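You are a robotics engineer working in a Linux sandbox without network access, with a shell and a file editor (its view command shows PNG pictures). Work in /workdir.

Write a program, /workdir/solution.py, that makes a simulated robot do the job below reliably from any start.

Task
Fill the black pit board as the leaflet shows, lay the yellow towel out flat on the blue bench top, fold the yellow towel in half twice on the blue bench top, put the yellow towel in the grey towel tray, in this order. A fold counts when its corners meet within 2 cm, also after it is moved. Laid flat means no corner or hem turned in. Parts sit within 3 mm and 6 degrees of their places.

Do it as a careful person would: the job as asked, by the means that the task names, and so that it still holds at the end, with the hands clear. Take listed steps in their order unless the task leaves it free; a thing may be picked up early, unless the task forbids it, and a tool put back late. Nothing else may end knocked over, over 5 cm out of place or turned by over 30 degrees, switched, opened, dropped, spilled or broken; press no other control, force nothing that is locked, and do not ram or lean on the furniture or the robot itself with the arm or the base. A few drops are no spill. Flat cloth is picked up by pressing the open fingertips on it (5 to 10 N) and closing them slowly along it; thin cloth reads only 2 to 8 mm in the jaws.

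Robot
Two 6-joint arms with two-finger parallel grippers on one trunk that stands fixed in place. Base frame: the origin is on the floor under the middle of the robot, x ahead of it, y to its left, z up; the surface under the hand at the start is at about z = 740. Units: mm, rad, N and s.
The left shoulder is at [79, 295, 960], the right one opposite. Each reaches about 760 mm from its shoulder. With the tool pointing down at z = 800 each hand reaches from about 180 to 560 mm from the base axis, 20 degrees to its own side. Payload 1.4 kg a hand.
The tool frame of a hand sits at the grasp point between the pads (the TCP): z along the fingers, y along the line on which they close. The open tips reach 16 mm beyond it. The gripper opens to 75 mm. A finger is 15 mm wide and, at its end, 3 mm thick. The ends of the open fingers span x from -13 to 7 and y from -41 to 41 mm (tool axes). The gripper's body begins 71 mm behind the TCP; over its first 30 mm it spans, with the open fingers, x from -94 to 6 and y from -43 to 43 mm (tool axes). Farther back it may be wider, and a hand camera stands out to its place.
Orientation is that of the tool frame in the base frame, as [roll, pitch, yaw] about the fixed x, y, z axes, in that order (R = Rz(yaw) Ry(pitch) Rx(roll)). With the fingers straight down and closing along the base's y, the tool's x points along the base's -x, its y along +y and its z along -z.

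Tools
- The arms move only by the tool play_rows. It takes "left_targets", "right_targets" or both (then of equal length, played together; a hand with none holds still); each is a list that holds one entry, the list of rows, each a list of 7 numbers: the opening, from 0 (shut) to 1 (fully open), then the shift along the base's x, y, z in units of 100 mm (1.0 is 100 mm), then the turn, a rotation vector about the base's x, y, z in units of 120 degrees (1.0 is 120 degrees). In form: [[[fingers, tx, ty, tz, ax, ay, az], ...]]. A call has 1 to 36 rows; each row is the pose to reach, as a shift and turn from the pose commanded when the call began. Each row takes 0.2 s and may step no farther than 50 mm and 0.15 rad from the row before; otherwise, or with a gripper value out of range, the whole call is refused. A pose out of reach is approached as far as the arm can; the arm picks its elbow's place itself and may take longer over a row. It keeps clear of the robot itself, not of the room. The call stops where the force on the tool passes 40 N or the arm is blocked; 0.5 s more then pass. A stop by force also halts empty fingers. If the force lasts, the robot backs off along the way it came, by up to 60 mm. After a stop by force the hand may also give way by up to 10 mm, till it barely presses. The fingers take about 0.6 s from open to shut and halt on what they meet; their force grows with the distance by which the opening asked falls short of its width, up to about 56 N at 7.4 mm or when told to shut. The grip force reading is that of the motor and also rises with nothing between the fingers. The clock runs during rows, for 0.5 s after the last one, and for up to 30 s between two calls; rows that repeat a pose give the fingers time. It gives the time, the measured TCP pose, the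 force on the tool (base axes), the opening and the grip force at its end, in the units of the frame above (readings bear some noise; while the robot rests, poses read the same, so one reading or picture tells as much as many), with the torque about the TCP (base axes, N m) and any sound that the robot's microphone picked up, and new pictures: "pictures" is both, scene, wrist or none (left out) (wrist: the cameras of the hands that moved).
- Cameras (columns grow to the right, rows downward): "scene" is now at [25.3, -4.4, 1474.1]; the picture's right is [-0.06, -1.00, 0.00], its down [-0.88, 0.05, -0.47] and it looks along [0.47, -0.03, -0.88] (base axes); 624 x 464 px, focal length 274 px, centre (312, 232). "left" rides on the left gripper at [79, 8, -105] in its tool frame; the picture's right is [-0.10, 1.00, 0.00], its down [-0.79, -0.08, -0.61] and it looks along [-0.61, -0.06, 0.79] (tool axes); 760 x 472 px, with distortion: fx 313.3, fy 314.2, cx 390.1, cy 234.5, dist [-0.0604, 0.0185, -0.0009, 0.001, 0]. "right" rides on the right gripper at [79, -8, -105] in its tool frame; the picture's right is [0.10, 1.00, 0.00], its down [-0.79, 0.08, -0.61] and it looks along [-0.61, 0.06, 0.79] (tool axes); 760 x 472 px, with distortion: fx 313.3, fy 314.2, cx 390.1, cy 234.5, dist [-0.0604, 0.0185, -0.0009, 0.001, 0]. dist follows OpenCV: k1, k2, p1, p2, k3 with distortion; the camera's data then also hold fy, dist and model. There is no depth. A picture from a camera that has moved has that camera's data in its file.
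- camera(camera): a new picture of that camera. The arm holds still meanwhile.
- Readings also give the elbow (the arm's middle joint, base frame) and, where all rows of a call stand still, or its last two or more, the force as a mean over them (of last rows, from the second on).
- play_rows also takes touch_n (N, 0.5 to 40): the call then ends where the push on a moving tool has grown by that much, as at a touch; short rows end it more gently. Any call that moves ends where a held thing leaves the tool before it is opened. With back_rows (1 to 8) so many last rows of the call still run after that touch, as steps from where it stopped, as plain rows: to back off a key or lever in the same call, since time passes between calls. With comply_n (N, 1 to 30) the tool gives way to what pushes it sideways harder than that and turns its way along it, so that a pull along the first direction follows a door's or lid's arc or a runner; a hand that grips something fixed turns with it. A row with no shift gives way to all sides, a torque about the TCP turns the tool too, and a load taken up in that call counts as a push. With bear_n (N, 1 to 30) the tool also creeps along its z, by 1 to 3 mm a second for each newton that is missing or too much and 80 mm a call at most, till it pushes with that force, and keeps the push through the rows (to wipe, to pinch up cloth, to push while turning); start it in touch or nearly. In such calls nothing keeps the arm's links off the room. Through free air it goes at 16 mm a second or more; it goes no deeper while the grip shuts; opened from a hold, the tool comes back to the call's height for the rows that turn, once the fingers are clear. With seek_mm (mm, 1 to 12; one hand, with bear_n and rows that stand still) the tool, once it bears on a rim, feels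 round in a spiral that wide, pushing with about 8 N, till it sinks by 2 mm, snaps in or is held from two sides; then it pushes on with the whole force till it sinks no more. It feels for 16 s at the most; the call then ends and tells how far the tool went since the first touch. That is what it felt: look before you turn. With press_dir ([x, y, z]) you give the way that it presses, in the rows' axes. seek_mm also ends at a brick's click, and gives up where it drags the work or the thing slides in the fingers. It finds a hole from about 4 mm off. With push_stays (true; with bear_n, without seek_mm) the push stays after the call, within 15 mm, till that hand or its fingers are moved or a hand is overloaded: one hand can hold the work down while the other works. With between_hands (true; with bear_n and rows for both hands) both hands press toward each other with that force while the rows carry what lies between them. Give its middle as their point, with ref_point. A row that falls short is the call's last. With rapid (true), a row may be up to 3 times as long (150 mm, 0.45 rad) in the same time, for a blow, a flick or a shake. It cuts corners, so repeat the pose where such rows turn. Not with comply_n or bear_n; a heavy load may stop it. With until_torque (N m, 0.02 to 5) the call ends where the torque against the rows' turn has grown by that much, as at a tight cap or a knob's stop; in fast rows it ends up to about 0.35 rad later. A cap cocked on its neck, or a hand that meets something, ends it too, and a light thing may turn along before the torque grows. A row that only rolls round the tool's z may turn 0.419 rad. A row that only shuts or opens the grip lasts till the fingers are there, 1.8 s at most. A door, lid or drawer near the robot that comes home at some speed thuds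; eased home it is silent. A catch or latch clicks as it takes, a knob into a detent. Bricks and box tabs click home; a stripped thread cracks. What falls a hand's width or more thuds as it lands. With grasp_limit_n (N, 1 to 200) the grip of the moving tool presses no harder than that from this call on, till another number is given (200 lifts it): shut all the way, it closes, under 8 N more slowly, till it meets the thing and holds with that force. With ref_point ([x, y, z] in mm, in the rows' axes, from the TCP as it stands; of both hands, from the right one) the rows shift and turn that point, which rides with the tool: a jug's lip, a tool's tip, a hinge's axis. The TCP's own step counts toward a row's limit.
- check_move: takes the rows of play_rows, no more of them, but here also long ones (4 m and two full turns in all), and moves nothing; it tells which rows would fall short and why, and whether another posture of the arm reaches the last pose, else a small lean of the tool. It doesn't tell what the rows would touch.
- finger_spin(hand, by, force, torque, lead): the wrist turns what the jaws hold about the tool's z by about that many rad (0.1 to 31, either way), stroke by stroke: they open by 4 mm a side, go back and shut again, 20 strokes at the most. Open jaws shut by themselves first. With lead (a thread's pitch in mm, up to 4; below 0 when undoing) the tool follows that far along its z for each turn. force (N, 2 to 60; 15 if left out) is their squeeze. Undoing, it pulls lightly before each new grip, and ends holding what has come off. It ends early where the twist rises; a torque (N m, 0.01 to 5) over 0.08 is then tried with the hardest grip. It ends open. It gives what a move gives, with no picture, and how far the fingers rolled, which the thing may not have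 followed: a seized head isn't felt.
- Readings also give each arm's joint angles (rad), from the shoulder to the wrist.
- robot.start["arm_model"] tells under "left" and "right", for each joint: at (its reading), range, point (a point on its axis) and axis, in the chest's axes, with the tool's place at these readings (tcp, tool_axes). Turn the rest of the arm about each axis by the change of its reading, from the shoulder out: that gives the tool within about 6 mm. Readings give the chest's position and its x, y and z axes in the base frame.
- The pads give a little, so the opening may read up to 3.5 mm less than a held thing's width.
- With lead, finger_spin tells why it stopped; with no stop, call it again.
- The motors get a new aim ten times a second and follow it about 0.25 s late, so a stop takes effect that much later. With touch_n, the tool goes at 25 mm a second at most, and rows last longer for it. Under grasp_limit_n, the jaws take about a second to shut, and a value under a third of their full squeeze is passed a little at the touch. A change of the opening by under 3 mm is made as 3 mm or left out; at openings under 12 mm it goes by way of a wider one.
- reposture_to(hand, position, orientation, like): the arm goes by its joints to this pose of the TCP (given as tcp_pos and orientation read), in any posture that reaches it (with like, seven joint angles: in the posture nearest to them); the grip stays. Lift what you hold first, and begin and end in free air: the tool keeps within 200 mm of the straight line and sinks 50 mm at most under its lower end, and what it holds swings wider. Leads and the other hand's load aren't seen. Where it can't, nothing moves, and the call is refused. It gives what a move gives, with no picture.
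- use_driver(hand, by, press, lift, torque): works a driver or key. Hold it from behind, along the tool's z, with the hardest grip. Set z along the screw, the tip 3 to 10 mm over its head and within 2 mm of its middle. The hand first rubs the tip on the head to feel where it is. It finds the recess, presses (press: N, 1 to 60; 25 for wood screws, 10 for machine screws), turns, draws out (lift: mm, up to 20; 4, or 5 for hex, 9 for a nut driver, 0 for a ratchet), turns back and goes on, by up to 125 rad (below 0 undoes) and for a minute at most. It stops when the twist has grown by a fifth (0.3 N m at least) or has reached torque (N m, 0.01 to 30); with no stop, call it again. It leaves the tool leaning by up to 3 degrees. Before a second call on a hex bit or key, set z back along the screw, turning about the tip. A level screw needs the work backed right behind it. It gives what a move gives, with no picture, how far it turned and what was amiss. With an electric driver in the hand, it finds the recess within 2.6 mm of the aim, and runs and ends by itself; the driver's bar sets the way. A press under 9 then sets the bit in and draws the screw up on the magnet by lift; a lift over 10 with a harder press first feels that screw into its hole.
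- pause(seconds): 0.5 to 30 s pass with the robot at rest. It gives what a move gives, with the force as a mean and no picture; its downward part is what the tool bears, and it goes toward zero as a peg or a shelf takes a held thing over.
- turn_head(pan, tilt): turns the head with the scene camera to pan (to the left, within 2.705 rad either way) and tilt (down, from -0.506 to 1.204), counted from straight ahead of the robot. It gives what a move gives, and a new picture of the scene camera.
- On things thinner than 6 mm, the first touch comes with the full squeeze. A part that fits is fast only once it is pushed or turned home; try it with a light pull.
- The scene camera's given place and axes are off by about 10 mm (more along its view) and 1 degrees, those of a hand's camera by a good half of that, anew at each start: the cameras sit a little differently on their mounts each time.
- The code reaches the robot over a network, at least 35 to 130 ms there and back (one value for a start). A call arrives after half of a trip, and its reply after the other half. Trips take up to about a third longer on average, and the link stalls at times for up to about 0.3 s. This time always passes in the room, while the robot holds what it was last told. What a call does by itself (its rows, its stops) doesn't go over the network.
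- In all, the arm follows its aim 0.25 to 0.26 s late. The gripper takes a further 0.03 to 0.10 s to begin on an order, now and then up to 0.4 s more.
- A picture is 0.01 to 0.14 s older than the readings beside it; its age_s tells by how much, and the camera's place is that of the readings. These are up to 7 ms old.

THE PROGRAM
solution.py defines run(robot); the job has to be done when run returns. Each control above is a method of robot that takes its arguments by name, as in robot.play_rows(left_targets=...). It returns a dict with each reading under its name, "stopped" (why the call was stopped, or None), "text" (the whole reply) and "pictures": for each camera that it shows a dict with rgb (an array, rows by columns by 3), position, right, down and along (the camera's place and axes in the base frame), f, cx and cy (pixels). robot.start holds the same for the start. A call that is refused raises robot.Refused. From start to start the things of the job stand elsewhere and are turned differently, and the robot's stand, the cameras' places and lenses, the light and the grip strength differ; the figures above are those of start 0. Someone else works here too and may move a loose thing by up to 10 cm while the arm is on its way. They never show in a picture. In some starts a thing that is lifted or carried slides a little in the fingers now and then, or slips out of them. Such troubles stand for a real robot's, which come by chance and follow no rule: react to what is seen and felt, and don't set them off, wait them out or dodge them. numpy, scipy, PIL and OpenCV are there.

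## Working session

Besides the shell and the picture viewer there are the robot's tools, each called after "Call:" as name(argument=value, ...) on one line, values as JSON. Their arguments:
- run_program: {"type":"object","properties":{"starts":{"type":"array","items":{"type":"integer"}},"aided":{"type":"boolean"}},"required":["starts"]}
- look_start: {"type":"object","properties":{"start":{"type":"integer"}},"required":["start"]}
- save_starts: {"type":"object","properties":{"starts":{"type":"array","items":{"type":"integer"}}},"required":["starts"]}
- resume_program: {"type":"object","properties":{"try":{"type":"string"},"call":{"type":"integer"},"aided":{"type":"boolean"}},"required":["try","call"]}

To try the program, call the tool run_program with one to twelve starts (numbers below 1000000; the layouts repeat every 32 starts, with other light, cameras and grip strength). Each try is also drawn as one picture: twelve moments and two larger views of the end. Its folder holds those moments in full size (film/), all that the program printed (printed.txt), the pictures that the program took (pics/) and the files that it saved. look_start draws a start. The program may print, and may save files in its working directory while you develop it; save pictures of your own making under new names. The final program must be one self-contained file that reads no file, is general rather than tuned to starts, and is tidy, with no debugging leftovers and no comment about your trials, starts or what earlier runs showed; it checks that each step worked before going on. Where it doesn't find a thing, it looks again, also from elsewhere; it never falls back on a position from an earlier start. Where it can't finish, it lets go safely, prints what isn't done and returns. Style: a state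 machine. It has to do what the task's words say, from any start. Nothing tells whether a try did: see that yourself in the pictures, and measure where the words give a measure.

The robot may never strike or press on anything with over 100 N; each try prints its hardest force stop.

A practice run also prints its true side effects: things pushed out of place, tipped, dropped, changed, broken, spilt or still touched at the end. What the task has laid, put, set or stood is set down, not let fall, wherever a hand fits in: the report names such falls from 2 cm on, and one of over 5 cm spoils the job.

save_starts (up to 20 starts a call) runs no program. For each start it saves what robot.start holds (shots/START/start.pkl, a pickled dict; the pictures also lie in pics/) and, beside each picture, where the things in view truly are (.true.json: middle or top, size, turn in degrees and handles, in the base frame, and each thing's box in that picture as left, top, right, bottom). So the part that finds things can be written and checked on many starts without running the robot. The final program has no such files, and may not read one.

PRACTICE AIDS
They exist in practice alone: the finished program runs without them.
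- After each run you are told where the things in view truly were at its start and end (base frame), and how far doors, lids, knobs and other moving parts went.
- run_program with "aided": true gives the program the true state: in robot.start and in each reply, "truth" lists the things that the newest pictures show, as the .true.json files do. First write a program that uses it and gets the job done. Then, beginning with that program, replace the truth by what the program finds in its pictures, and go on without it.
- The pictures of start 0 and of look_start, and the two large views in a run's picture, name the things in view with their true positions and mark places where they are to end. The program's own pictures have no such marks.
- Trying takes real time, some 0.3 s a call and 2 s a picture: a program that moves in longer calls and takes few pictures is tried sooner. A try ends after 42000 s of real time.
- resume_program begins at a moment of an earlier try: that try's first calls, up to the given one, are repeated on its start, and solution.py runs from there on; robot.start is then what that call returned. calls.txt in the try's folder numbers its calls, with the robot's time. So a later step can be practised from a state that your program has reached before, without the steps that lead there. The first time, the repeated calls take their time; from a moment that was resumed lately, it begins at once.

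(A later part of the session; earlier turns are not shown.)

```bash
cd /workdir; cat src/40_models.py src/45_finding.py src/47_towel_sight.py
```

```text
# ---------------------------------------------------------------- the things and their shapes

BENCH_BLUE, BLACK, IVORY = (100, 120, 146), (42, 42, 42), (195, 190, 178)
RED, BLUE, BRASS = (160, 35, 32), (38, 68, 135), (150, 120, 50)
ORANGE, GREEN, GREY, YELLOW = (200, 90, 20), (35, 105, 45), (165, 165, 165), (190, 155, 45)
STEEL, WHITE, PAPER, TRAY_GREY = (160, 155, 150), (225, 218, 210), (180, 176, 170), (118, 116, 112)
MIRRORED, CHROME, ANY_BACKDROP = (85, 95, 110), (132, 122, 112), (130, 130, 140)

CAMERA_MOUNT = {
    "left": pose([79.2, 7.7, -104.3], rotm([-0.4964, -0.5474, 1.6017])),
    "right": pose([79.2, -7.7, -103.8], rotm([-0.5335, -0.4838, 1.4152])),
}


def finger_pieces(colour):
    knee = [[7.3, 6.7, -12.2], [7.3, 1.0, -12.2], [-21.0, 0.2, -2.4], [-17.0, 4.2, -2.4]]
    tip = [[6.5, 2.5, 15.8], [5.4, 0.1, 16.4], [-5.2, 0.0, 15.8], [-5.2, 1.5, 15.8]]
    root = [[8.3, 20.6, -48.0], [-43.0, 1.8, -27.2], [8.3, 22, -55], [8.3, 2, -55], [-56, 3, -55], [-56, 20, -55]]
    return {s: [Solid(np.array(knee + end) * [1, s, 1], colour) for end in (tip, root)] for s in (1, -1)}


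FINGER_MASKS = finger_pieces(None)
FINGERS = finger_pieces(BLACK)
PALM = [block((-94, 10), (-75, 75), (-90, -46))]


def gripper(T, width, fingers=FINGER_MASKS):
    """The gripper at tool pose T as (solids, pose) pairs."""
    return [(PALM, T)] + [(fingers[s], T @ pose([0, s * width / 2, 0])) for s in (1, -1)]


PLATE, PEG_TOP, WIDE_PEG_TOP, TUBE_TOP = 14.0, 38.5, 30.5, 46.0


def board_solids():
    rims = ((0.75, 2), (0, 4), (0, 12), (1.5, PLATE))
    plate = [[i * (118 - b), j * (74 - b), z] for b, z in rims for i in (-1, 1) for j in (-1, 1)]
    solids = [Solid(plate, BLACK), turned([(17.8, PLATE), (17.8, 28), (15.3, WIDE_PEG_TOP)], IVORY, (0, -38))]
    for x, colour in ((-84, RED), (84, BLUE)):
        for y in (-40, 40):
            solids.append(turned([(27, PLATE), (27, PLATE + 0.2)], colour, (x, y)))
            solids.append(turned([(12, PLATE), (12, 36), (9.5, PEG_TOP)], IVORY, (x, y)))
    tubes = ((-38, ORANGE), (0, GREEN), (38, GREY))
    return solids + [turned([(12, PLATE), (12, TUBE_TOP)], colour, (x, 42)) for x, colour in tubes]


def nut_solids(colour):
    """A flange and a hexagon whose flats face the nut's x."""
    corners = rings([(20.9, 5), (20.9, 17.3)], 6, turn=rad(30))
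    return [turned([(23, 0), (23, 5)], colour), Solid(np.vstack([corners, rings([(17.5, 20)], 36)]), colour)]


def socket_solids():
    return [
        turned([(25, 0), (25, 27)], MIRRORED, traced=False),
        turned([(24.9, 27), (24.9, 27.3)], STEEL),
        turned([(16, 27.3), (16, 42)], STEEL),
        block((-6.3, 6.3), (-6.3, 6.3), (42, 42.2), (20, 20, 20)),
    ]


def marker_solids():
    barrel = turned([(6.4, 0), (7.4, 1.5), (7.4, 88.3)], ORANGE, sides=24)
    return [barrel, turned([(7.9, 88.3), (7.9, 124), (6.4, 126)], WHITE, sides=24)]


def valve_tool_solids():
    handle = turned([(5.2, 0), (6.7, 2), (6.7, 59), (4.7, 62)], GREEN, sides=24)
    return [handle, turned([(1.8, 62), (1.8, 90)], STEEL, sides=12)]


def tester_solids():
    head = turned([(6.5, 107.7), (8.6, 114), (8.6, 121), (5, 126.5), (2, 128)], BLACK, sides=24)
    barrel = Solid(rings([(4.9, 0.5), (4.9, 107.7)], 24), CHROME, shiny=True)
    clip = Solid(block((-2, 2), (4, 8.5), (63, 101)).points, CHROME, shiny=True)
    nipple = moved(turned([(4, 7), (4, 15)], BRASS, sides=12), pose([0, 0, 117], rx(rad(90))))
    return [barrel, clip, nipple, head]


def tray_solids():
    def slab(bottom, top):
        return np.vstack([rings([(9, bottom), (9, top)], 16, (i * 104, j * 99)) for i in (-1, 1) for j in (-1, 1)])

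    return [Solid(slab(0, 24.5), MIRRORED, traced=False), Solid(slab(24.5, 25), TRAY_GREY)]


def tray_walls():
    along_y = [block((side * 109, side * 113), (-108, 108), (0, 25)) for side in (1, -1)]
    return along_y + [block((-113, 113), (side * 104, side * 108), (0, 25)) for side in (1, -1)]


def leaflet_solids():
    """A sheet that leans back over its foot; its x points away from the reader."""
    sheet = [[x + d, y, z] for x, z in ((-96.5, 0), (43.5, 265)) for y in (-210, 210) for d in (0, 3)]
    return [Solid(sheet, PAPER), block((-93, 96.5), (-210, 210), (0, 2), PAPER)]


BENCH_TOP = [block((-350, 350), (-650, 650), (-0.5, 0), BENCH_BLUE)]
WALLS = [block((350, 450), (-2000, 2000), (-700, 1500)), block((-1500, 450), (650, 750), (-700, 1500))]
TRAY_WALLS = tray_walls()
DECK = [block((-78, 161), (-426, 426), (867, 868), BLACK)]
SHOULDERS = [block((-200, 95), (side * 230, side * 520), (869, 960)) for side in (1, -1)]
PLATFORM = [block((-300, 172), (-440, 440), (798, 870)), block((-300, 120), (-200, 200), (0, 798))]
HEAD_POLE = [block((-90, 60), (-60, 60), (860, 1520))]


class Thing:
    """A rigid thing, and its pose once it has been seen.

    At rest it has the pose `lying` on the bench, turned any way; it looks the same after a turn by `period`.
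    """

    def __init__(self, name, solids, period=360, lying=pose()):
        self.name, self.solids, self.period, self.lying = name, solids, rad(period), lying
        self.T = None
        points = apply(lying, np.vstack([solid.points for solid in solids]))
        self.radius, self.height = norm(points[:, :2], axis=1).max(), points[:, 2].max()

    def at(self, p, turn):
        return pose(at_height(p, BENCH), rz(turn)) @ self.lying

    def spot(self, T=None):
        """Where it rests and how it is turned."""
        foot = (self.T if T is None else T) @ inv(self.lying)
        return at_height(foot[:3, 3], BENCH), bearing(foot[:3, 0])

    def middle(self, T=None):
        return apply((self.T if T is None else T) @ inv(self.lying), [0, 0, self.height / 2])


class Ring(Thing):
    """A nut or the socket: it goes over a peg and is held from above, clear of its flange."""

    leeway = 6  # how far above its seat it may be let go

    def __init__(self, name, solids, period, width, flange, pegs, peg_top):
        super().__init__(name, solids, period)
        self.width, self.flange, self.depth, self.clear = width, flange, peg_top - PLATE, 50
        self.seats, self.seat = [np.array([x, y, PLATE]) for x, y in pegs], None
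        centres = rings([(self.radius - 10, 10), (width / 2 - 8, self.height - 10)], 8)
        self.balls = np.c_[centres, np.full(16, 10)]


class Pen(Thing):
    """A tool that stands in a tube; its z runs from its lower to its upper end, past two places to hold it."""

    leeway = 14

    def __init__(self, name, solids, width, grips, tube):
        self.length = max(solid.high[2] for solid in solids)
        super().__init__(name, solids, 360, pose([-self.length / 2, 0, width / 2], ry(rad(90))))
        self.width, self.grips, self.depth = width, grips, TUBE_TOP - PLATE
        self.clear = self.length - grips[1] + 22
        self.seats, self.seat = [np.array([tube, 42, PLATE])], None
        self.balls = np.array([[0, 0, z, width / 2] for z in np.linspace(width / 2, self.length - 6, 12)])


def kit():
    """The loose parts in the order of the leaflet."""
    nuts = [
        Ring(f"{name} wheel nut", nut_solids(colour), 60, 36, 5, [(x, -40), (x, 40)], PEG_TOP)
        for name, colour, x in (("red", RED, -84), ("blue", BLUE, 84))
        for _ in range(2)
    ]
    return nuts + [
        Ring("socket", socket_solids(), 90, 32, 27.3, [(0, -38)], WIDE_PEG_TOP),
        Pen("valve tool", valve_tool_solids(), 13, (14, 51), 0),
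        Pen("paint marker", marker_solids(), 15, (28, 72), -38),
        Pen("pressure tester", tester_solids(), 12, (28, 68), 38),
    ]
# ---------------------------------------------------------------- finding things on the bench

TONE_WEIGHTS = np.array([0.7, 1.0, 1.0], np.float32)


def unhidden(view, things):
    """The mask of the pixels in which none of the things stands before the bench."""
    v, u = np.mgrid[1 : view.size[1] : 3, 1 : view.size[0] : 3]
    rays = view.rays(np.dstack([u, v])).reshape(-1, 3)
    free = (np.isinf(first_hit(things, view.eye, rays)[0]) & (rays[:, 2] < -0.2)).reshape(u.shape)
    free = cv2.erode(free.astype(np.float32), np.ones((3, 3)))
    return cv2.resize(free, tuple(view.size), interpolation=cv2.INTER_LINEAR)


def bench_tone(view, free):
    """The tone of the bench top in this picture."""
    grid = np.mgrid[300:820:8, -460:420:8, 0:1].reshape(3, -1).T + [0, 0, BENCH]
    uv = view.project(grid)
    uv = uv[view.shows(uv) & ((grid - view.eye) @ view.T[:3, 2] > 30)].round().astype(int)
    tones = view.tones[uv[:, 1], uv[:, 0]][free[uv[:, 1], uv[:, 0]] > 0.5]
    blueness = tones[:, 2] - tones[:, 1]
    if len(tones) < 50:
        return tone(BENCH_BLUE)
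    return np.median(tones[abs(blueness - np.percentile(blueness, 85)) < 0.06], axis=0)


class Plan:
    """What a picture shows of a level rectangle, seen from straight above: x runs down the rows, y along them."""

    def __init__(self, view, low, high, z, cell):
        self.low, self.z, self.cell = np.array(low[:2], float), z, cell
        x, y = np.mgrid[low[0] : high[0] : cell, low[1] : high[1] : cell]
        self.points = np.dstack([x, y, np.full(x.shape, z)])
        self.uv = view.project(self.points)
        self.seen = view.shows(self.uv, 1) & ((self.points - view.eye) @ view.T[:3, 2] > 30)
        self.view = view

    def of(self, image):
        return self.view.sample(image, self.uv)

    def point(self, row, column):
        return np.r_[self.low + self.cell * np.array([row, column]), self.z]


def stencil(thing, turn, cell):
    """How a thing differs from the bench when seen from above, and the cells that count."""
    n = int(thing.radius / cell) + 4
    x, y = np.mgrid[-n : n + 1, -n : n + 1] * cell
    eye = np.array([0, 0, BENCH + 5000])
    rays = unit(np.dstack([x, y, np.full(x.shape, BENCH)]).reshape(-1, 3) - eye)
    tones = first_hit([(thing.solids, thing.at([0, 0], turn))], eye, rays)[2].reshape(x.shape + (3,))
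    window = cv2.dilate((~np.isnan(tones[..., 0])).astype(np.float32), np.ones((5, 5)))
    difference = np.nan_to_num(tones - tone(BENCH_BLUE)).astype(np.float32) * TONE_WEIGHTS
    return cv2.GaussianBlur(difference, (0, 0), 0.8), window


def likely_spots(view, thing, free, low, high, count=4):
    """Resting poses at which the colours match a thing's; (score, pose) pairs, the best first."""
    cell = 6.0 if thing.radius > 100 else 3.0
    rim = thing.radius + 5 * cell
    plan = Plan(view, np.array(low[:2]) - rim, np.array(high[:2]) + rim, BENCH + thing.height / 2, cell)
    towel = cv2.dilate(cv2.erode(yellow(view).astype(np.float32), np.ones((5, 5))), np.ones((11, 11)))
    valid = (plan.of(free * (towel < 0.5)) > 0.5) * plan.seen.astype(np.float32)
    found = (plan.of(view.tones) - bench_tone(view, free)).astype(np.float32) * TONE_WEIGHTS * valid[..., None]
    power = (found**2).sum(2)
    turns = [0.0] if thing.radius < 30 else np.arange(0, thing.period - 0.01, rad(10))
    scores = []
    for turn in turns:
        wanted, window = stencil(thing, turn, cell)
        own = (wanted**2).sum(2)
        common = cv2.matchTemplate(found, wanted, cv2.TM_CCORR)
        total = cv2.matchTemplate(np.dstack([power, valid]), np.dstack([window, own]), cv2.TM_CCORR)
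        scores.append(2 * common / (total + 0.3 * own.sum()))
    best, which = np.max(scores, axis=0), np.argmax(scores, axis=0)
    half, spots = len(window) // 2, []
    for _ in range(count):
        row, column = np.unravel_index(best.argmax(), best.shape)
        if best[row, column] > 0.25:
            spots.append((best[row, column], thing.at(plan.point(row + half, column + half), turns[which[row, column]])))
        cv2.circle(best, (int(column), int(row)), int(min(thing.radius * 1.5, 50) / cell), 0, -1)
    return spots


def resting_fit(view, thing, T):
    """Fit a thing that rests on the bench near T; a pen may lie the other way round."""
    spread, turns, ways = [15, 15, 2, 0.7, 0.7, 15], np.radians([-4, 0, 4]), [T]
    if isinstance(thing, Pen):
        spread = [1, 15, 15, 15, 1.0, 0.5]
        ways += [T @ pose([0, 0, thing.length - shift], rx(math.pi)) for shift in (0, 28)]
    if isinstance(thing, Ring):
        turns = np.arange(0, thing.period - 0.01, rad(15))
    reach, fits = min(60, (32 if isinstance(thing, Pen) else 14) * view.focal[0] / norm(T[:3, 3] - view.eye)), []
    for place, turn in map(thing.spot, ways):
        guesses = slide(view, thing.solids, [thing.at(place, turn + t) for t in turns], reach, BENCH_BLUE)
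        for _, guess in guesses[: 3 if len(ways) == 1 else 2] or [(0, T)]:
            middle = view.on_plane(view.project(thing.middle(guess)), BENCH + thing.height / 2)
            start = thing.at(middle, thing.spot(guess)[1])
            fits.append(Fit([view], thing.solids, start, spread, reaches=(6, 4, 3, 2), behind=BENCH_BLUE))
    return max(fits, key=lambda fit: fit.share * math.sqrt(fit.count))


class Scene:
    """What is known of the bench and the things on it."""

    def __init__(self):
        self.bench, self.leaflet = Thing("bench", BENCH_TOP), Thing("leaflet", leaflet_solids())
        self.board, self.tray = Thing("pit board", board_solids()), Thing("tray", tray_solids(), 180)
        self.towel, self.heap, self.parts = None, None, kit()

    def seated(self):
        return [part for part in self.parts if part.seat is not None]

    def things(self, *but):
        """All that has been seen, as (solids, pose) pairs."""
        for part in self.seated():
            part.T = self.board.T @ part.seat
        known = [self.board, self.tray, self.leaflet, self.heap, *self.parts]
        return [(DECK, pose())] + [(t.solids, t.T) for t in known if t and t.T is not None and t not in but]

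    def obstacles(self, *but):
        walls = [] if self.bench.T is None else [(WALLS, self.bench.T)]
        things = [(TRAY_WALLS if solids is self.tray.solids else solids, T) for solids, T in self.things(*but)]
        return things + [(PLATFORM + HEAD_POLE, pose())] + walls

    def covers(self, part):
        """Whether the towel lies on a part or against it."""
        return self.towel and any(self.towel.depth(ball) > -ball[3] - 6 for ball in placed(part.T, part.balls))

    def bounds(self):
        return self.bench.T[:2, 3] - BENCH_HALF, self.bench.T[:2, 3] + BENCH_HALF

    def open_bench(self, view, *but):
        """The mask of the pixels that should show bare bench."""
        free = unhidden(view, view.things + self.things(*but))
        v, u = np.mgrid[1 : view.size[1] : 3, 1 : view.size[0] : 3]
        on_top = (abs(view.on_plane(np.dstack([u, v]), BENCH) - self.bench.T[:3, 3])[..., :2] < BENCH_HALF).all(2)
        return free * cv2.resize(cv2.erode(on_top.astype(np.float32), np.ones((3, 3))), tuple(view.size))

    def find_bench(self, view):
        """Find the bench top; gives the view's pose, set right by that level rectangle and the robot's deck."""
        bare, view = view.among([(SHOULDERS, pose())]), view.among(self.things() + [(PLATFORM, pose())])
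        free = unhidden(view, view.things)
        blue = norm((view.tones - bench_tone(view, free))[..., 1:], axis=2) < 0.13
        mask = cv2.morphologyEx((blue & (free > 0.5)).astype(np.uint8), cv2.MORPH_OPEN, np.ones((5, 5)))
        rim = max(cv2.findContours(mask, cv2.RETR_EXTERNAL, cv2.CHAIN_APPROX_NONE)[0], key=len, default=[])
        if len(rim) < 400:
            raise Trouble("the bench top is not to be seen")
        hull, cut = cv2.convexHull(rim), cv2.erode(free, np.ones((21, 21))) < 0.5
        outer = [p for p in rim[:, 0].tolist() if cv2.pointPolygonTest(hull, p, True) < 1.5 and not cut[p[1], p[0]]]
        rays, seen = view.rays(outer), view.on_plane(rim[:, 0], BENCH)
        guess = pose([seen[:, 0].max() - BENCH_HALF[0], (seen[:, 1].max() + seen[:, 1].min()) / 2, BENCH])

        def misses(d):
            T = nudged(guess, d)
            eye, along = apply(inv(T), view.eye), rays @ T[:3, :3]
            outside = (abs(eye - along * eye[2] / along[:, 2:])[:, :2] - BENCH_HALF).max(1)
            return np.r_[outside / 3, d[2] / 10, d[3:] / rad(0.5)]

        rough = nudged(guess, least_squares(misses, np.zeros(6), loss="soft_l1", x_scale="jac").x)
        fit = Fit([view], BENCH_TOP, rough, [5, 5, 5, 0.3, 0.3, 0.3], reaches=(3, 2), behind=(120, 120, 120))
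        if fit.share < 0.4:
            raise Trouble("the bench's edges are unclear")
        levelled = pose(UP * BENCH) @ inv(fit.T) @ view.T
        bare.T = pose(at_height(view.eye, levelled[2, 3]), levelled[:3, :3])
        deck = Fit([bare], DECK, pose(), [12, 12, 0.1, 0.03, 0.03, 0.03], None, (10, 8, 5, 3, 2), (110, 110, 110))
        T = shifted(bare.T, -deck.T[:3, 3])
        self.bench.T = pose(at_height(T[:3, 3] - levelled[:3, 3], BENCH))
        return T

    def find(self, view, thing, near=None, within=130, least=0.6):
        """Look for a resting thing in a view, all over the bench or near a point; gives its outline's fit."""
        but = [thing, *self.seated()] if thing is self.board else [thing]
        low, high = self.bounds() if near is None else (near[:2] - within, near[:2] + within)
        spots = likely_spots(view, thing, self.open_bench(view, *but), low, high, 6 if thing is self.tray else 3)
        if near is not None:
            spots.sort(key=lambda spot: norm(thing.spot(spot[1])[0] - near) / 400 - spot[0])
        turns = (0, math.pi / 2) if thing is self.tray else (0,)
        for _, T in spots:
            fits = [resting_fit(view.among(self.things(*but)), thing, T @ pose(R=rz(turn))) for turn in turns]
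            fit = max(fits, key=lambda fit: fit.share)
            if fit.share > least and fit.count > 20:
                return fit
        return None

    def find_leaflet(self, view):
        view, solids = view.among(self.things(self.leaflet)), self.leaflet.solids
        behind = self.board.spot()[0] + [250, 0, 0]
        guesses = [pose(behind + [0, y, 0], rz(rad(turn))) for y in (-160, 0, 160) for turn in (-8, 0, 8)]
        fit = resting_fit(view, self.leaflet, slide(view, solids, guesses, 50, BENCH_BLUE)[0][1])
        if fit.share < 0.4:
            raise Trouble("the leaflet is not to be seen")
        self.leaflet.T = fit.T

    def find_towel(self, view):
        """Note the towel's rim, and where it is in the way as a heap."""
        self.towel, self.heap = Patch.seen(view, *self.bounds()), None
        if self.towel:
            feet, top = np.array_split(self.towel.rim - self.towel.middle, 24), UP * 65
            sectors = [np.vstack([foot, foot + UP * 6, 0.55 * foot + top, 0 * top, top]) for foot in feet]
            self.heap = Thing("towel", [Solid(sector) for sector in sectors])
            self.heap.T = pose(self.towel.middle)

    def glimpse(self, view, parts):
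        """Note the likeliest place of each part; a closer look has to confirm it."""
        for part in parts:
            part.T = None
        free, taken = self.open_bench(view), []
        spots = [(*spot, part) for part in parts for spot in likely_spots(view, part, free, *self.bounds())]
        for score, T, part in sorted(spots, key=lambda spot: -spot[0]):
            balls = placed(T, part.balls)
            if score > 0.35 and part.T is None and all(gap_between(balls, other) > -8 for other in taken):
                part.T = T
                taken.append(balls)
# ---------------------------------------------------------------- seeing the towel

SHEET = 296.0
PACE = 2.0


def yellow(view):
    """How much each pixel looks like the towel, from 0 to 1."""
    red, blue = view.tones[..., 1], view.tones[..., 2]
    return np.clip((-blue - 0.15) / 0.5, 0, 1) * (red > -0.15) * (red < 0.2 - 0.3 * blue)


def area(polygon):
    return cv2.contourArea(polygon[:, :2].astype(np.float32))


class Patch:
    """The rim of the towel as a picture shows it: evenly spaced points, with the cloth to their left."""

    def __init__(self, ring):
        ring = ring[:: 1 if cv2.contourArea(ring[:, :2].astype(np.float32), True) > 0 else -1]
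        ring = gaussian_filter1d(ring, 1.5, axis=0, mode="wrap")
        run = np.r_[0, np.cumsum(norm(np.roll(ring, -1, 0) - ring, axis=1))]
        s = np.arange(0, run[-1], PACE)
        self.rim = np.c_[np.interp(s, run[:-1], ring[:, 0]), np.interp(s, run[:-1], ring[:, 1]), np.full(len(s), BENCH)]
        self.area = area(self.rim)
        moments = cv2.moments(self.rim[:, :2].astype(np.float32))
        self.middle = np.array([moments["m10"] / moments["m00"], moments["m01"] / moments["m00"], BENCH])

    @staticmethod
    def seen(view, low, high, z=BENCH + 4, cell=1.5):
        """The largest yellow patch within a rectangle, or None."""
        plan = Plan(view, low, high, z, cell)
        mask = ((plan.of(yellow(view).astype(np.float32)) > 0.5) & plan.seen).astype(np.uint8)
        mask = cv2.morphologyEx(mask, cv2.MORPH_OPEN, np.ones((3, 3)))
        rings = cv2.findContours(mask, cv2.RETR_EXTERNAL, cv2.CHAIN_APPROX_NONE)[0]
        ring = max((plan.points[ring[:, 0, 1], ring[:, 0, 0]] for ring in rings), key=area, default=None)
        return Patch(ring) if ring is not None and area(ring) > 2500 else None

    def depth(self, point):
        """How far a point lies inside the rim."""
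        return cv2.pointPolygonTest(self.rim[:, :2].astype(np.float32), (float(point[0]), float(point[1])), True)

    def turns(self, near, far):
        """How far the rim turns to the left at each point, judged by the stretches from near to far on both sides."""
        near, far = int(near / PACE), int(far / PACE)
        before = np.roll(self.rim, near, 0) - np.roll(self.rim, far, 0)
        after = np.roll(self.rim, -far, 0) - np.roll(self.rim, -near, 0)
        return np.arctan2(np.cross(before, after)[:, 2], (before * after).sum(1))

    def tips(self):
        """The indices of the rim's pointed places."""
        turns = self.turns(0, 16)
        return np.flatnonzero((turns == maximum_filter1d(turns, 15, mode="wrap")) & (turns > rad(40)))

    def inward(self, k):
        """The direction from a point of the rim into the cloth."""
        return unit(np.cross(UP, self.rim[(k + 11) % len(self.rim)] - self.rim[k - 11]))

    def corner(self, guess, turn):
        """The square corner near a guess that has a side along a direction, or None."""
        axes = rz(turn).T[:2]
        runs = abs(unit(np.roll(self.rim, -3, 0) - np.roll(self.rim, 3, 0)) @ axes.T) > 0.85
        for reach in (75, 50):
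            near = norm(self.rim - guess, axis=1) < reach
            sides = [(self.rim[near & runs[:, 1 - k]] - guess) @ axes[k] for k in (0, 1)]
            if min(map(len, sides)) < 8:
                return None
            guess = guess + [np.median(side) for side in sides] @ axes
        return guess if self.depth(guess) > -12 else None

    def hems(self, facing):
        """Stretches of the rim that may be a whole hem, as (doubt, first index, last index), the likeliest first.

        Those whose outer side faces in the given direction are preferred.
        """
        sharp, bends, choices = self.turns(0, 12), self.turns(0, 22), []
        for a, b in itertools.permutations(self.tips(), 2):
            stretch = np.arange(a, a + (b - a) % len(self.rim)) % len(self.rim)
            length, chord = len(stretch) * PACE, self.rim[b] - self.rim[a]
            if 120 < norm(chord) < SHEET + 15 and length < 1.5 * SHEET:
                doubt = abs(length - SHEET + 12) / 30 + (length - norm(chord)) / 60
                doubt += 6 * (bends[stretch[12:-12]] ** 2).mean() + 4 * np.maximum(0, rad(75) - sharp[[a, b]]).sum()
                choices.append((doubt + 1.5 * (1 - unit(chord) @ level(facing + math.pi / 2)), a, b))
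        return sorted(choices)

    def quad(self):
        """The corners, anticlockwise from the near left one, at which four straight sides fitted to the rim meet."""
        box = np.c_[cv2.boxPoints(cv2.minAreaRect(self.rim[:, :2].astype(np.float32))), np.full(4, BENCH)]
        box = np.array(sorted(box, key=lambda corner: bearing(corner - self.middle)))
        along, across = side_offsets(self.rim, box)
        lines = []
        for k in range(4):
            own = (abs(across).argmin(0) == k) & (abs(along[k] - 0.5) < 0.44)
            points = self.rim[own] if own.sum() > 4 else box[[k, (k + 1) % 4]]
            dx, dy, x, y = cv2.fitLine(points[:, :2].astype(np.float32), cv2.DIST_L2, 0, 0.01, 0.01).ravel()
            lines.append(np.cross([x, y, 1], [x + dx, y + dy, 1]))
        meets = np.cross(np.roll(lines, 1, 0), lines)
        corners = np.c_[meets[:, :2] / meets[:, 2:], np.full(4, BENCH)]
        return np.roll(corners, -unit(sides_of(corners))[:, 1].argmin(), 0)

    def flaw(self):
        """How far the rim and its four straight sides lie apart at the most."""
        corners = self.quad()
        return max(abs(side_offsets(self.rim, corners)[1].min(0)).max(), *(-self.depth(c) for c in corners))


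def sides_of(corners):
    return np.roll(corners, -1, 0) - corners


def side_offsets(points, corners):
    """For each side of a polygon and each point: its share of the way along that side, and how far it lies inside."""
    sides, reach = sides_of(corners)[:, None], points - corners[:, None]
    return (reach * sides).sum(2) / (sides**2).sum(2), np.cross(unit(sides), reach)[..., 2]
```

```bash
cd /workdir; cat dev/hook.py dev/common.py dev/towel_log.py dev/short.py dev/tl.sh dev/lib.py dev/pics.py; ls runs | tail -14
```

```text
import pickle, time, traceback, os
np.set_printoptions(precision=1, suppress=True, linewidth=200)
_t0=time.time();_LOG=[];_NOW=[0.0];_TRUTH={};_LAST=[None]
def say(*a):
    with open('log.txt','a') as f: f.write(' '.join(map(str,('%4.0f %5.1f #%d'%(time.time()-_t0,_NOW[0],len(_LOG)),*a)))+'\n')
_call=Rig.call
def _logged(self,control,**k):
    r=_call(self,control,**k);_NOW[0]=r.get('time',_NOW[0])
    for t in r.get('truth',[]): _TRUTH.setdefault(t['name'],[]).append(t)
    _LOG.append(1);_LAST[0]=r
    with open('log.pkl','ab') as f: pickle.dump((control,k,r,{h:dict(T=a.T,aim=a.aim,mount=a.mount,width=a.width,hold=a.hold) for h,a in self.arms.items()}),f)
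    if r.get('stopped'): say('  stop:',r['stopped'])
    if 'leant' in r.get('text',''): say('  LEANT:',[l for l in r['text'].split('\n') if 'leant' in l])
    return r
Rig.call=_logged
START=int(os.getcwd().split('start')[-1].split('_')[0])
NAMES={'socket':'wheel nut socket'}
def truth_of(name,near):
    c=[t for k,v in _TRUTH.items() if k.endswith(name) for t in v[-6:] if 'centre' in t][::-1]
    return min(c,key=lambda t:round(norm(np.array(t['centre'][:2])-near[:2])/20),default=None)
def traced(cls,name,after=None):
    f=getattr(cls,name)
    def g(self,*a,**k):
        t=time.process_time()
        try: r=f(self,*a,**k)
        except Trouble as e: say(name,'TROUBLE',e);raise
        m=after(self,r,*a,**k) if after else ''
        if m is not None: say(name,m)
        return r
    g.__name__=name;setattr(cls,name,g)
def hold_text(arm):
    if arm.held is None: return 'empty'
    return '%s w%.1f hold %s tilt %.1f'%(arm.hand[0],arm.width,arm.hold[:3,3].round(1),np.degrees(np.arctan2(arm.hold[0,2],-arm.hold[2,2])))
def on_board(part):
    b=_TRUTH['black pit board'][-1];B=pose(at_height(b['centre'],BENCH),rz(rad(b['yaw'])));t=truth_of(part.name,apply(B,part.seat[:3,3]))
    return (apply(inv(B),t['centre'])-part.seat[:3,3]).round(1),t['tilt'],b['centre'],b['yaw']
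def seat_note(H,r,arm):
    p=H.scene.seated()[-1];v=H.rig.hand_view(arm);f=H.mover.refit_board(v,reach=0)
    if f: H.scene.board.T=f.T
    H.scene.things()
    return p.name,on_board(p) if _TRUTH else '',f and round(f.share,2),[(q.name[:3],None if s is None else round(s,2)) for q in H.scene.seated() for s in [H.at_home(v,q)]]
traced(Handler,'locate',lambda H,r,p,a:(p.name,r and p.middle().round(),r and _TRUTH and (truth_of(p.name,p.middle()) or {}).get('centre')))
traced(Handler,'confirm',lambda H,r,p,a:None if r else 'FAILED')
traced(Handler,'bring_nearer');traced(Handler,'put_aside')
traced(Handler,'pick',lambda H,r,a,p,s:hold_text(a))
traced(Handler,'hand_over',lambda H,r,g,t,l:hold_text(t))
traced(Handler,'sight_seat',lambda H,r,a:(r,hold_text(a),apply(inv(H.scene.board.T),a.held.T[:3,3]).round(1)))
traced(Handler,'lower',lambda H,r,a,g:(round(r,1),a.force))
traced(Handler,'seat',seat_note);traced(Mover,'find_board',lambda M,r,a:M.scene.board.spot())
_cal=calibrate
def calibrate(a,s,b):
    m=_cal(a,s,b);say('calib',a.hand,norm(m.reshape(-1,6),axis=1),a.shift,b.spot()[0],[p.name for p in _J[0].scene.parts if p.T is None])
_J=[];_ji=Job.__init__
def _init(s,r): _ji(s,r);_J.append(s)
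Job.__init__=_init
traced(Handler,'astray',lambda H,r,p:[q.name for q in r]);traced(Handler,'at_home',lambda H,r,v,p:None if r is None or r>.6 else (p.name,round(r,2)));traced(Job,'recover');traced(Job,'get_ready');traced(Job,'seat_part',lambda J,r:None);traced(Job,'uncover_part')
def print(*a):
    import sys,builtins
    e=sys.exc_info()[1];say('PRINT',*a,traceback.format_exc()[-600:] if e and not isinstance(e,Trouble) else '');builtins.print(*a)
def corners_now():
    t=_TRUTH['yellow towel'][-1];return np.array(t['own_corners'])+getattr(_J[0],'frame',0),t
def cs():
    if not _TRUTH: return ''
    J=_J[0];c=corners_now()[0];d=cdist(c,c)
    if d.max()<90:
        c=c[np.argsort(c[:,2])];return 'at %s rel %s GAP %.0f flat %.0f'%((c[0]-[0,0,740]).round().astype(int).tolist(),(c[1:]-c[0]).round().astype(int).tolist(),d.max(),cdist(c[:,:2],c[:,:2]).max())
    if np.sort(d,1)[:,1].max()<60:
        P=sorted({tuple(sorted((i,np.argsort(d[i])[1]),key=lambda k:c[k,2])) for i in range(4)},key=lambda p:-c[p[0],1])
        return 'pairs '+' '.join('%s+%s'%((c[a]-[0,0,740]).round().astype(int).tolist(),(c[b]-c[a]).round().astype(int).tolist()) for a,b in P)
    return str((c-[0,0,740]).round().astype(int).tolist())
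def towel_note(label):
    J=_J[0];P=J.scene.towel
    if not P: return say(label,'no towel')
    q=P.quad();m='%s area %.3f sides %s flaw %.0f q01 %s'%(label,P.area/SHEET**2,norm(sides_of(q),axis=1).round().astype(int),P.flaw(),q[:2,:2].round().astype(int).tolist())
    if _TRUTH: m+=' | open %.2f %s'%(corners_now()[1]['lies_open'],cs())
    say(m.replace(', ',','))
def sty(T):
    h=bearing(np.cross(T[:3,1],UP));return '%d/%d/%d'%(round(math.degrees(h)),round(math.degrees(math.asin(T[:3,2]@level(h)))),round(math.degrees(math.asin(T[2,1]))))
def _ends(P): return (apply(P[-1],[0,0,16.2])-[0,0,740]).round().astype(int)
traced(Stroker,'displacement',lambda S,r,a,p:(a.hand[0],r[0][:2],round(float(r[1]),2)))
def _mname(m): return [k for k in ('CORNER','HEM','END','STACK','WALL') if globals()[k] is m][0]
_sw=Stroker.sweep_shut
def _sweep(S,paths,m):
    b=[(tips_of(a)-apply(P[0],[0,0,16.2])).round().astype(int).tolist() for a,P in paths.items()];c=cs();_sw(S,paths,m)
    say('shut',_mname(m),[(a.hand[0],_ends(P[1:2])[:2].tolist(),sty(P[0]),sty(P[-1]),'miss',e,(tips_of(a)-apply(P[1],[0,0,16.2])).round().astype(int).tolist(),a.width) for (a,P),e in zip(paths.items(),b)],'was',c)
Stroker.sweep_shut=_sweep
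_lift=Rig.lift
def _lift2(R,arms,h):
    r=_lift(R,arms,h)
    if _J[0].stroker.pinching: say('lifted',[a.width for a in arms],cs());[R.hand_view(a) for a in arms]
    return r
Rig.lift=_lift2
traced(Stroker,'pinch',lambda *a:None)
traced(Stroker,'carry',lambda S,r,paths,*a,**k:(S.rig.head_view() and [(a.hand[0],_ends(P).tolist(),(a.T[:3,3]-P[-1][:3,3]).round(),a.width) for a,P in paths.items()],cs()))
traced(Folder,'see_corners',lambda F,r,t,g:(None if r is None else r[:,:2].round().tolist(),'guess',g[:,:2].round().tolist()))
_rel=Stroker.release
def _release(S,o): say('letgo',[(a.hand[0],_ends([a.T]).tolist(),a.width) for a in S.pinching],cs());_rel(S,o)
Stroker.release=_release
traced(Spreader,'slide_tray',lambda F,r,s:s);traced(Spreader,'draw_near');traced(Spreader,'make_room',lambda F,r:(r[0].middle[:2],round(r[0].turn,1),r[1][:2]))
traced(Job,'see_towel',lambda J,r:towel_note('>'+r.__name__))
LAYINGS_ALLOWED,SETBACKS_ALLOWED=6,8
_ro={353:(4,4),359:(4,4),372:(4,4),379:(4,4),354:(4,15),361:(4,15),377:(4,15),382:(4,15)}.get(START,(9,9))
CORNER,HEM=CORNER._replace(rolls=_ro),HEM._replace(rolls=_ro)
if START in (356,372,382): SQUEEZING=-1
_st=Job.stow
def _stow(J):
    _st(J);J.see_towel();a=J.handler.by_nearness(J.scene.towel.middle)[0];room=J.mover.room(a)
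    for T in J.mover.viewpoints(a,J.scene.towel.middle-[40,0,0],(200,260,330),leans=(30,45,60)):
        if room(T)>25: J.mover.travel(a,T);J.rig.hand_view(a);break
    J.LAST=True;return J.put_tray_back
_stow.__name__='stow';Job.stow=_stow
_lo=Job.lay_out
def _lay(J): return None if getattr(J,'LAST',0) else _lo(J)
_lay.__name__='lay_out';Job.lay_out=_lay
#!/bin/bash
# tl.sh RUN START [egrep filter]: towel part of a log
sed -n '/>lay_out/,$p' /workdir/runs/$1_start$2/log.txt | grep -v -E "displacement|carry|lifted|make_room|recover|TROUBLE|slide_tray|find_board" | grep -E "${3:-.}" | sed 's/np.float64//g; s/array//g; s/, /,/g; s/ was .*//' | cut -c12-250
import glob, pickle, json, time, os, sys
for _f in sorted(glob.glob('/workdir/src/[0-9]*.py')):
    exec(compile(open(_f).read(), _f, 'exec'))
np.set_printoptions(precision=2, suppress=True, linewidth=170)
def given(pic): return pose(pic['position'], Rotation.from_matrix(np.array([pic['right'],pic['down'],pic['along']]).T).as_matrix())
def read_pose(d,h): return pose(d[h+'_tcp_pos'],Rotation.from_euler('xyz',d[h+'_orientation']).as_matrix())
def draw(view, fits, scale=2, crop=True):
    im=cv2.resize(view.rgb[...,::-1].astype(np.uint8),None,fx=scale,fy=scale,interpolation=cv2.INTER_CUBIC); allp=[]
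    for f in fits:
        for v,o,uv,cl in f.edges:
            if v is not view: continue
            pr=v.project(apply(f.T,o.points)); ok=(abs(((pr-uv)*o.normal).sum(1))<1.2)&(cl>0); allp.append(pr)
            for p,k in zip(pr,ok): cv2.circle(im,tuple(np.round(((p+.5)*scale-.5)*4).astype(int).tolist()),4,(0,255,0) if k else (255,0,255),-1,cv2.LINE_AA,2)
    if crop and allp and len(np.vstack(allp)):
        a=np.vstack(allp);lo=np.maximum((a.min(0)-15)*scale,0).astype(int);hi=((a.max(0)+15)*scale).astype(int);im=im[lo[1]:hi[1],lo[0]:hi[0]]
    return im[::-1,::-1].copy() if view.size[0]==760 else im
def sheet(ims,out,cols,w,h):
    rows=-(-len(ims)//cols);M=np.zeros((rows*h,cols*w,3),np.uint8)
    for k,i in enumerate(ims):
        s=min(w/i.shape[1],h/i.shape[0]);i=cv2.resize(i,(max(1,int(i.shape[1]*s)),max(1,int(i.shape[0]*s))),interpolation=cv2.INTER_AREA if s<1 else cv2.INTER_CUBIC)
        M[k//cols*h:k//cols*h+i.shape[0],k%cols*w:k%cols*w+i.shape[1]]=i
    cv2.imwrite(out,M)
def hull_dist(view,solid_pts,T,uv_flat):
    l=apply(inv(view.T)@T,solid_pts);f=l[:,:2]/l[:,2:]*view.focal[0]
    r=cv2.convexHull(f.astype(np.float32),returnPoints=False).ravel();a=f[r];n=unit(np.roll(a,-1,0)-a)[:,::-1]*[1,-1]
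    return (uv_flat@n.T-(a*n).sum(1)).max(1)
def flat_of(view,uv):
    l=view.rays(uv)@view.T[:3,:3];return l[:,:2]/l[:,2:]*view.focal[0]
def finger_solids(w): return [Solid(p.points+[0,s*w/2,0],BLACK) for s in (1,-1) for p in FINGERS[s]]+PALM
def mount_of(h,pics):
    """camera pose in the tool frame from pictures of equal opening"""
    V=[View(p,CAMERA_MOUNT[h]) for p,w in pics];S=finger_solids(pics[0][1])
    G=[pose(-CAMERA_MOUNT[h][:3,2]*d) for d in range(-30,36,5)]
    T0=max((slide(v,S,G,50,behind=ANY_BACKDROP)[0] for v in V[:3]),key=lambda a:a[0])[1]
    f=Fit(V,S,pose(T0[:3,3]),[8,8,10,.3,.3,.3],prior=np.eye(4),reaches=(12,8,5,3,2),behind=ANY_BACKDROP)
    return inv(f.T)@CAMERA_MOUNT[h],f
def load(run):
    L=[]
    with open(glob.glob(f'/workdir/runs/{run}')[0]+'/log.pkl','rb') as f:
        while True:
            try: L.append(pickle.load(f))
            except EOFError: return L
def track(run,h,lo,hi):
    """integrated command vs reading"""
    L=load(run);s=int(run.split('start')[1])%32;C=None
    for n,(c,k,r,st) in enumerate(L,1):
        if h+'_tcp_pos' not in r: continue
        rd=read_pose(r,h)
        if C is None: C=read_pose(pickle.load(open(f'/workdir/shots/{s}/start.pkl','rb')),h)
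        rows=k.get(h+'_targets',[[]])[0];step=np.zeros(3)
        if rows: w=np.array(rows[-1]);step=w[1:4]*100;C=pose(C[:3,3]+step,rotm(w[4:]*rad(120))@C[:3,:3])
        if r.get('stopped'): C=rd
        if lo<=n<=hi: print(n,c[:4],len(rows),'t%.1f'%r['time'],'step',step.round(1),'read',rd[:3,3].round(1),'lag',(rd[:3,3]-C[:3,3]).round(1),'F',r[h+'_ft_force'],'w',r[h+'_gripper_width'],'STOP' if r.get('stopped') else '')
"""pics.py cols run:call ... : the pictures of those (1-based) log entries; run:a-b for a range"""
exec(open('/workdir/dev/lib.py').read())
ims=[];cols=int(sys.argv[1]);C={}
for a in sys.argv[2:]:
    run,n=a.split(':');L=C.setdefault(run,None) or load(run);C[run]=L;lo,hi=(n.split('-')*2)[:2] if '-' in n else (n,n)
    for k in range(int(lo),int(hi)+1):
        for name,p in L[k-1][2].get('pictures',{}).items():
            im=p['rgb'][...,::-1];im=(im if name=='scene' else im[::-1,::-1]).copy();cv2.putText(im,f'{run[-3:]} #{k} {name}',(4,22),0,.8,(0,255,255),2);ims.append(im)
W=1600//cols;sheet(ims,'/workdir/tmp/a.png',cols,W,int(W*.62));print(len(ims))
037_start1
037_start2
038_start352
038_start353
038_start354
038_start356
038_start359
038_start361
038_start369
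038_start372
038_start377
038_start378
038_start379
038_start382
```

```bash
cd /workdir; head -30 runs/038_start361/log.txt | cut -c1-260; echo ------; head -24 runs/038_start379/log.txt | cut -c1-260
```

```text
  24   6.1 #7 get_ready 
  83  28.5 #23 calib right [6.1 4.4 2.4 2.5 4.1 2.4] [39.2 -2.2  4.4] [577.2 396.1 740. ] []
 153  57.1 #40 calib left [3.6 1.4 2.  2.3 3.4 2.8] [28.5 -0.7  1.9] [577.2 396.1 740. ] []
 168  64.4 #43 locate ('red wheel nut', array([347., 344., 750.]), [315.0, 343.0, 750.0])
 187  72.8 #50 pick l w35.2 hold [ 5.  -0.  24.1] tilt -20.1
 192  74.4 #51   stop: stopped in row 4 (left hand): the held thing left the tool; the commanded pose is now the measured one
 192  74.4 #51 seat TROUBLE the arm was stopped on its way
 192  74.4 #51 seat_part TROUBLE the arm was stopped on its way
 192  74.4 #51 PRINT Setback: the arm was stopped on its way. 
 207  79.1 #54 recover 
 223  85.5 #56 locate ('red wheel nut', array([371., 350., 750.]), [338.0, 350.0, 750.0])
 245  93.4 #63 pick l w35.1 hold [ 4.8 -0.  24.3] tilt -19.9
 253  95.6 #64   stop: stopped in row 7 (left hand): the held thing left the tool; the commanded pose is now the measured one
 253  95.6 #64 seat TROUBLE the arm was stopped on its way
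 253  95.6 #64 seat_part TROUBLE the arm was stopped on its way
 253  95.6 #64 PRINT Setback: the arm was stopped on its way. 
 268 100.5 #67 recover 
 284 107.0 #69 locate ('red wheel nut', array([464., 416., 749.]), [432.0, 414.0, 750.0])
 305 114.5 #76 pick l w35.1 hold [ 4.8  0.  25.1] tilt -20.1
 314 117.0 #78 sight_seat (True, 'l w35.1 hold [ 3.7  0.1 26.3] tilt -20.6', array([-87.1, -38.7,  81.1]))
 320 118.2 #80 sight_seat (True, 'l w35.1 hold [ 4.4  0.  25.6] tilt -21.3', array([-82.8, -41.6,  51. ]))
 324 119.2 #82 sight_seat (True, 'l w35.1 hold [ 4.4  0.  25.5] tilt -21.3', array([-84.3, -40.3,  45.7]))
 335 122.4 #85 lower (np.float64(-1.1), array([-0.7,  0. ,  0.6]))
 343 124.9 #88 seat ('red wheel nut', (array([-0.2, -0.8, 10. ]), 0, [546.0, 396.0, 763.0], -122.0), np.float64(0.96), [('red', np.float64(0.9))])
 352 128.0 #90 locate ('red wheel nut', array([482., 150., 749.]), [451.0, 152.0, 750.0])
 377 137.0 #97 pick l w35.2 hold [ 7.3 -0.  23.6] tilt -30.3
 392 140.7 #99 sight_seat (False, 'l w35.2 hold [ 5.9 -0.1 24.3] tilt -31.1', array([-110.6,   69.5,  167.2]))
 403 143.3 #101 find_board (array([577.7, 395.5, 740. ]), -2.1257816375261265)
 414 146.0 #103 sight_seat (True, 'l w35.2 hold [ 5.9 -0.2 24.5] tilt -31.6', array([-79.7,  43.4,  84.5]))
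 420 147.6 #105 sight_seat (True, 'l w35.2 hold [ 5.8 -0.1 24.6] tilt -31.5', array([-84.6,  40.5,  55. ]))
------
  25   6.8 #7 get_ready 
  54  17.6 #13 PRINT Setback: the board was not seen well enough to calibrate the arm. 
  56  18.9 #14 recover 
  77  24.7 #21 get_ready 
 106  35.7 #27 PRINT Setback: the board was not seen well enough to calibrate the arm. 
 108  36.7 #28 recover 
 127  42.8 #35 get_ready 
 153  53.5 #41 PRINT Setback: the board was not seen well enough to calibrate the arm. 
 154  54.6 #42 recover 
 171  60.6 #49 get_ready TROUBLE the pit board is not to be seen
 171  60.6 #49 PRINT Setback: the pit board is not to be seen. 
 174  62.1 #50 recover 
 188  65.7 #57 get_ready 
 214  76.3 #63 PRINT Setback: the board was not seen well enough to calibrate the arm. 
 215  77.4 #64 recover 
 235  83.6 #71 get_ready TROUBLE the leaflet is not to be seen
 235  83.6 #71 PRINT Setback: the leaflet is not to be seen. 
 239  85.0 #72 recover 
 255  88.8 #79 get_ready 
 282  99.4 #85 PRINT Setback: the board was not seen well enough to calibrate the arm. 
 285 100.4 #86 recover 
 304 106.6 #93 get_ready TROUBLE the pit board is not to be seen
 304 106.6 #93 PRINT Setback: the pit board is not to be seen. 
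 307 108.1 #94 recover 
```

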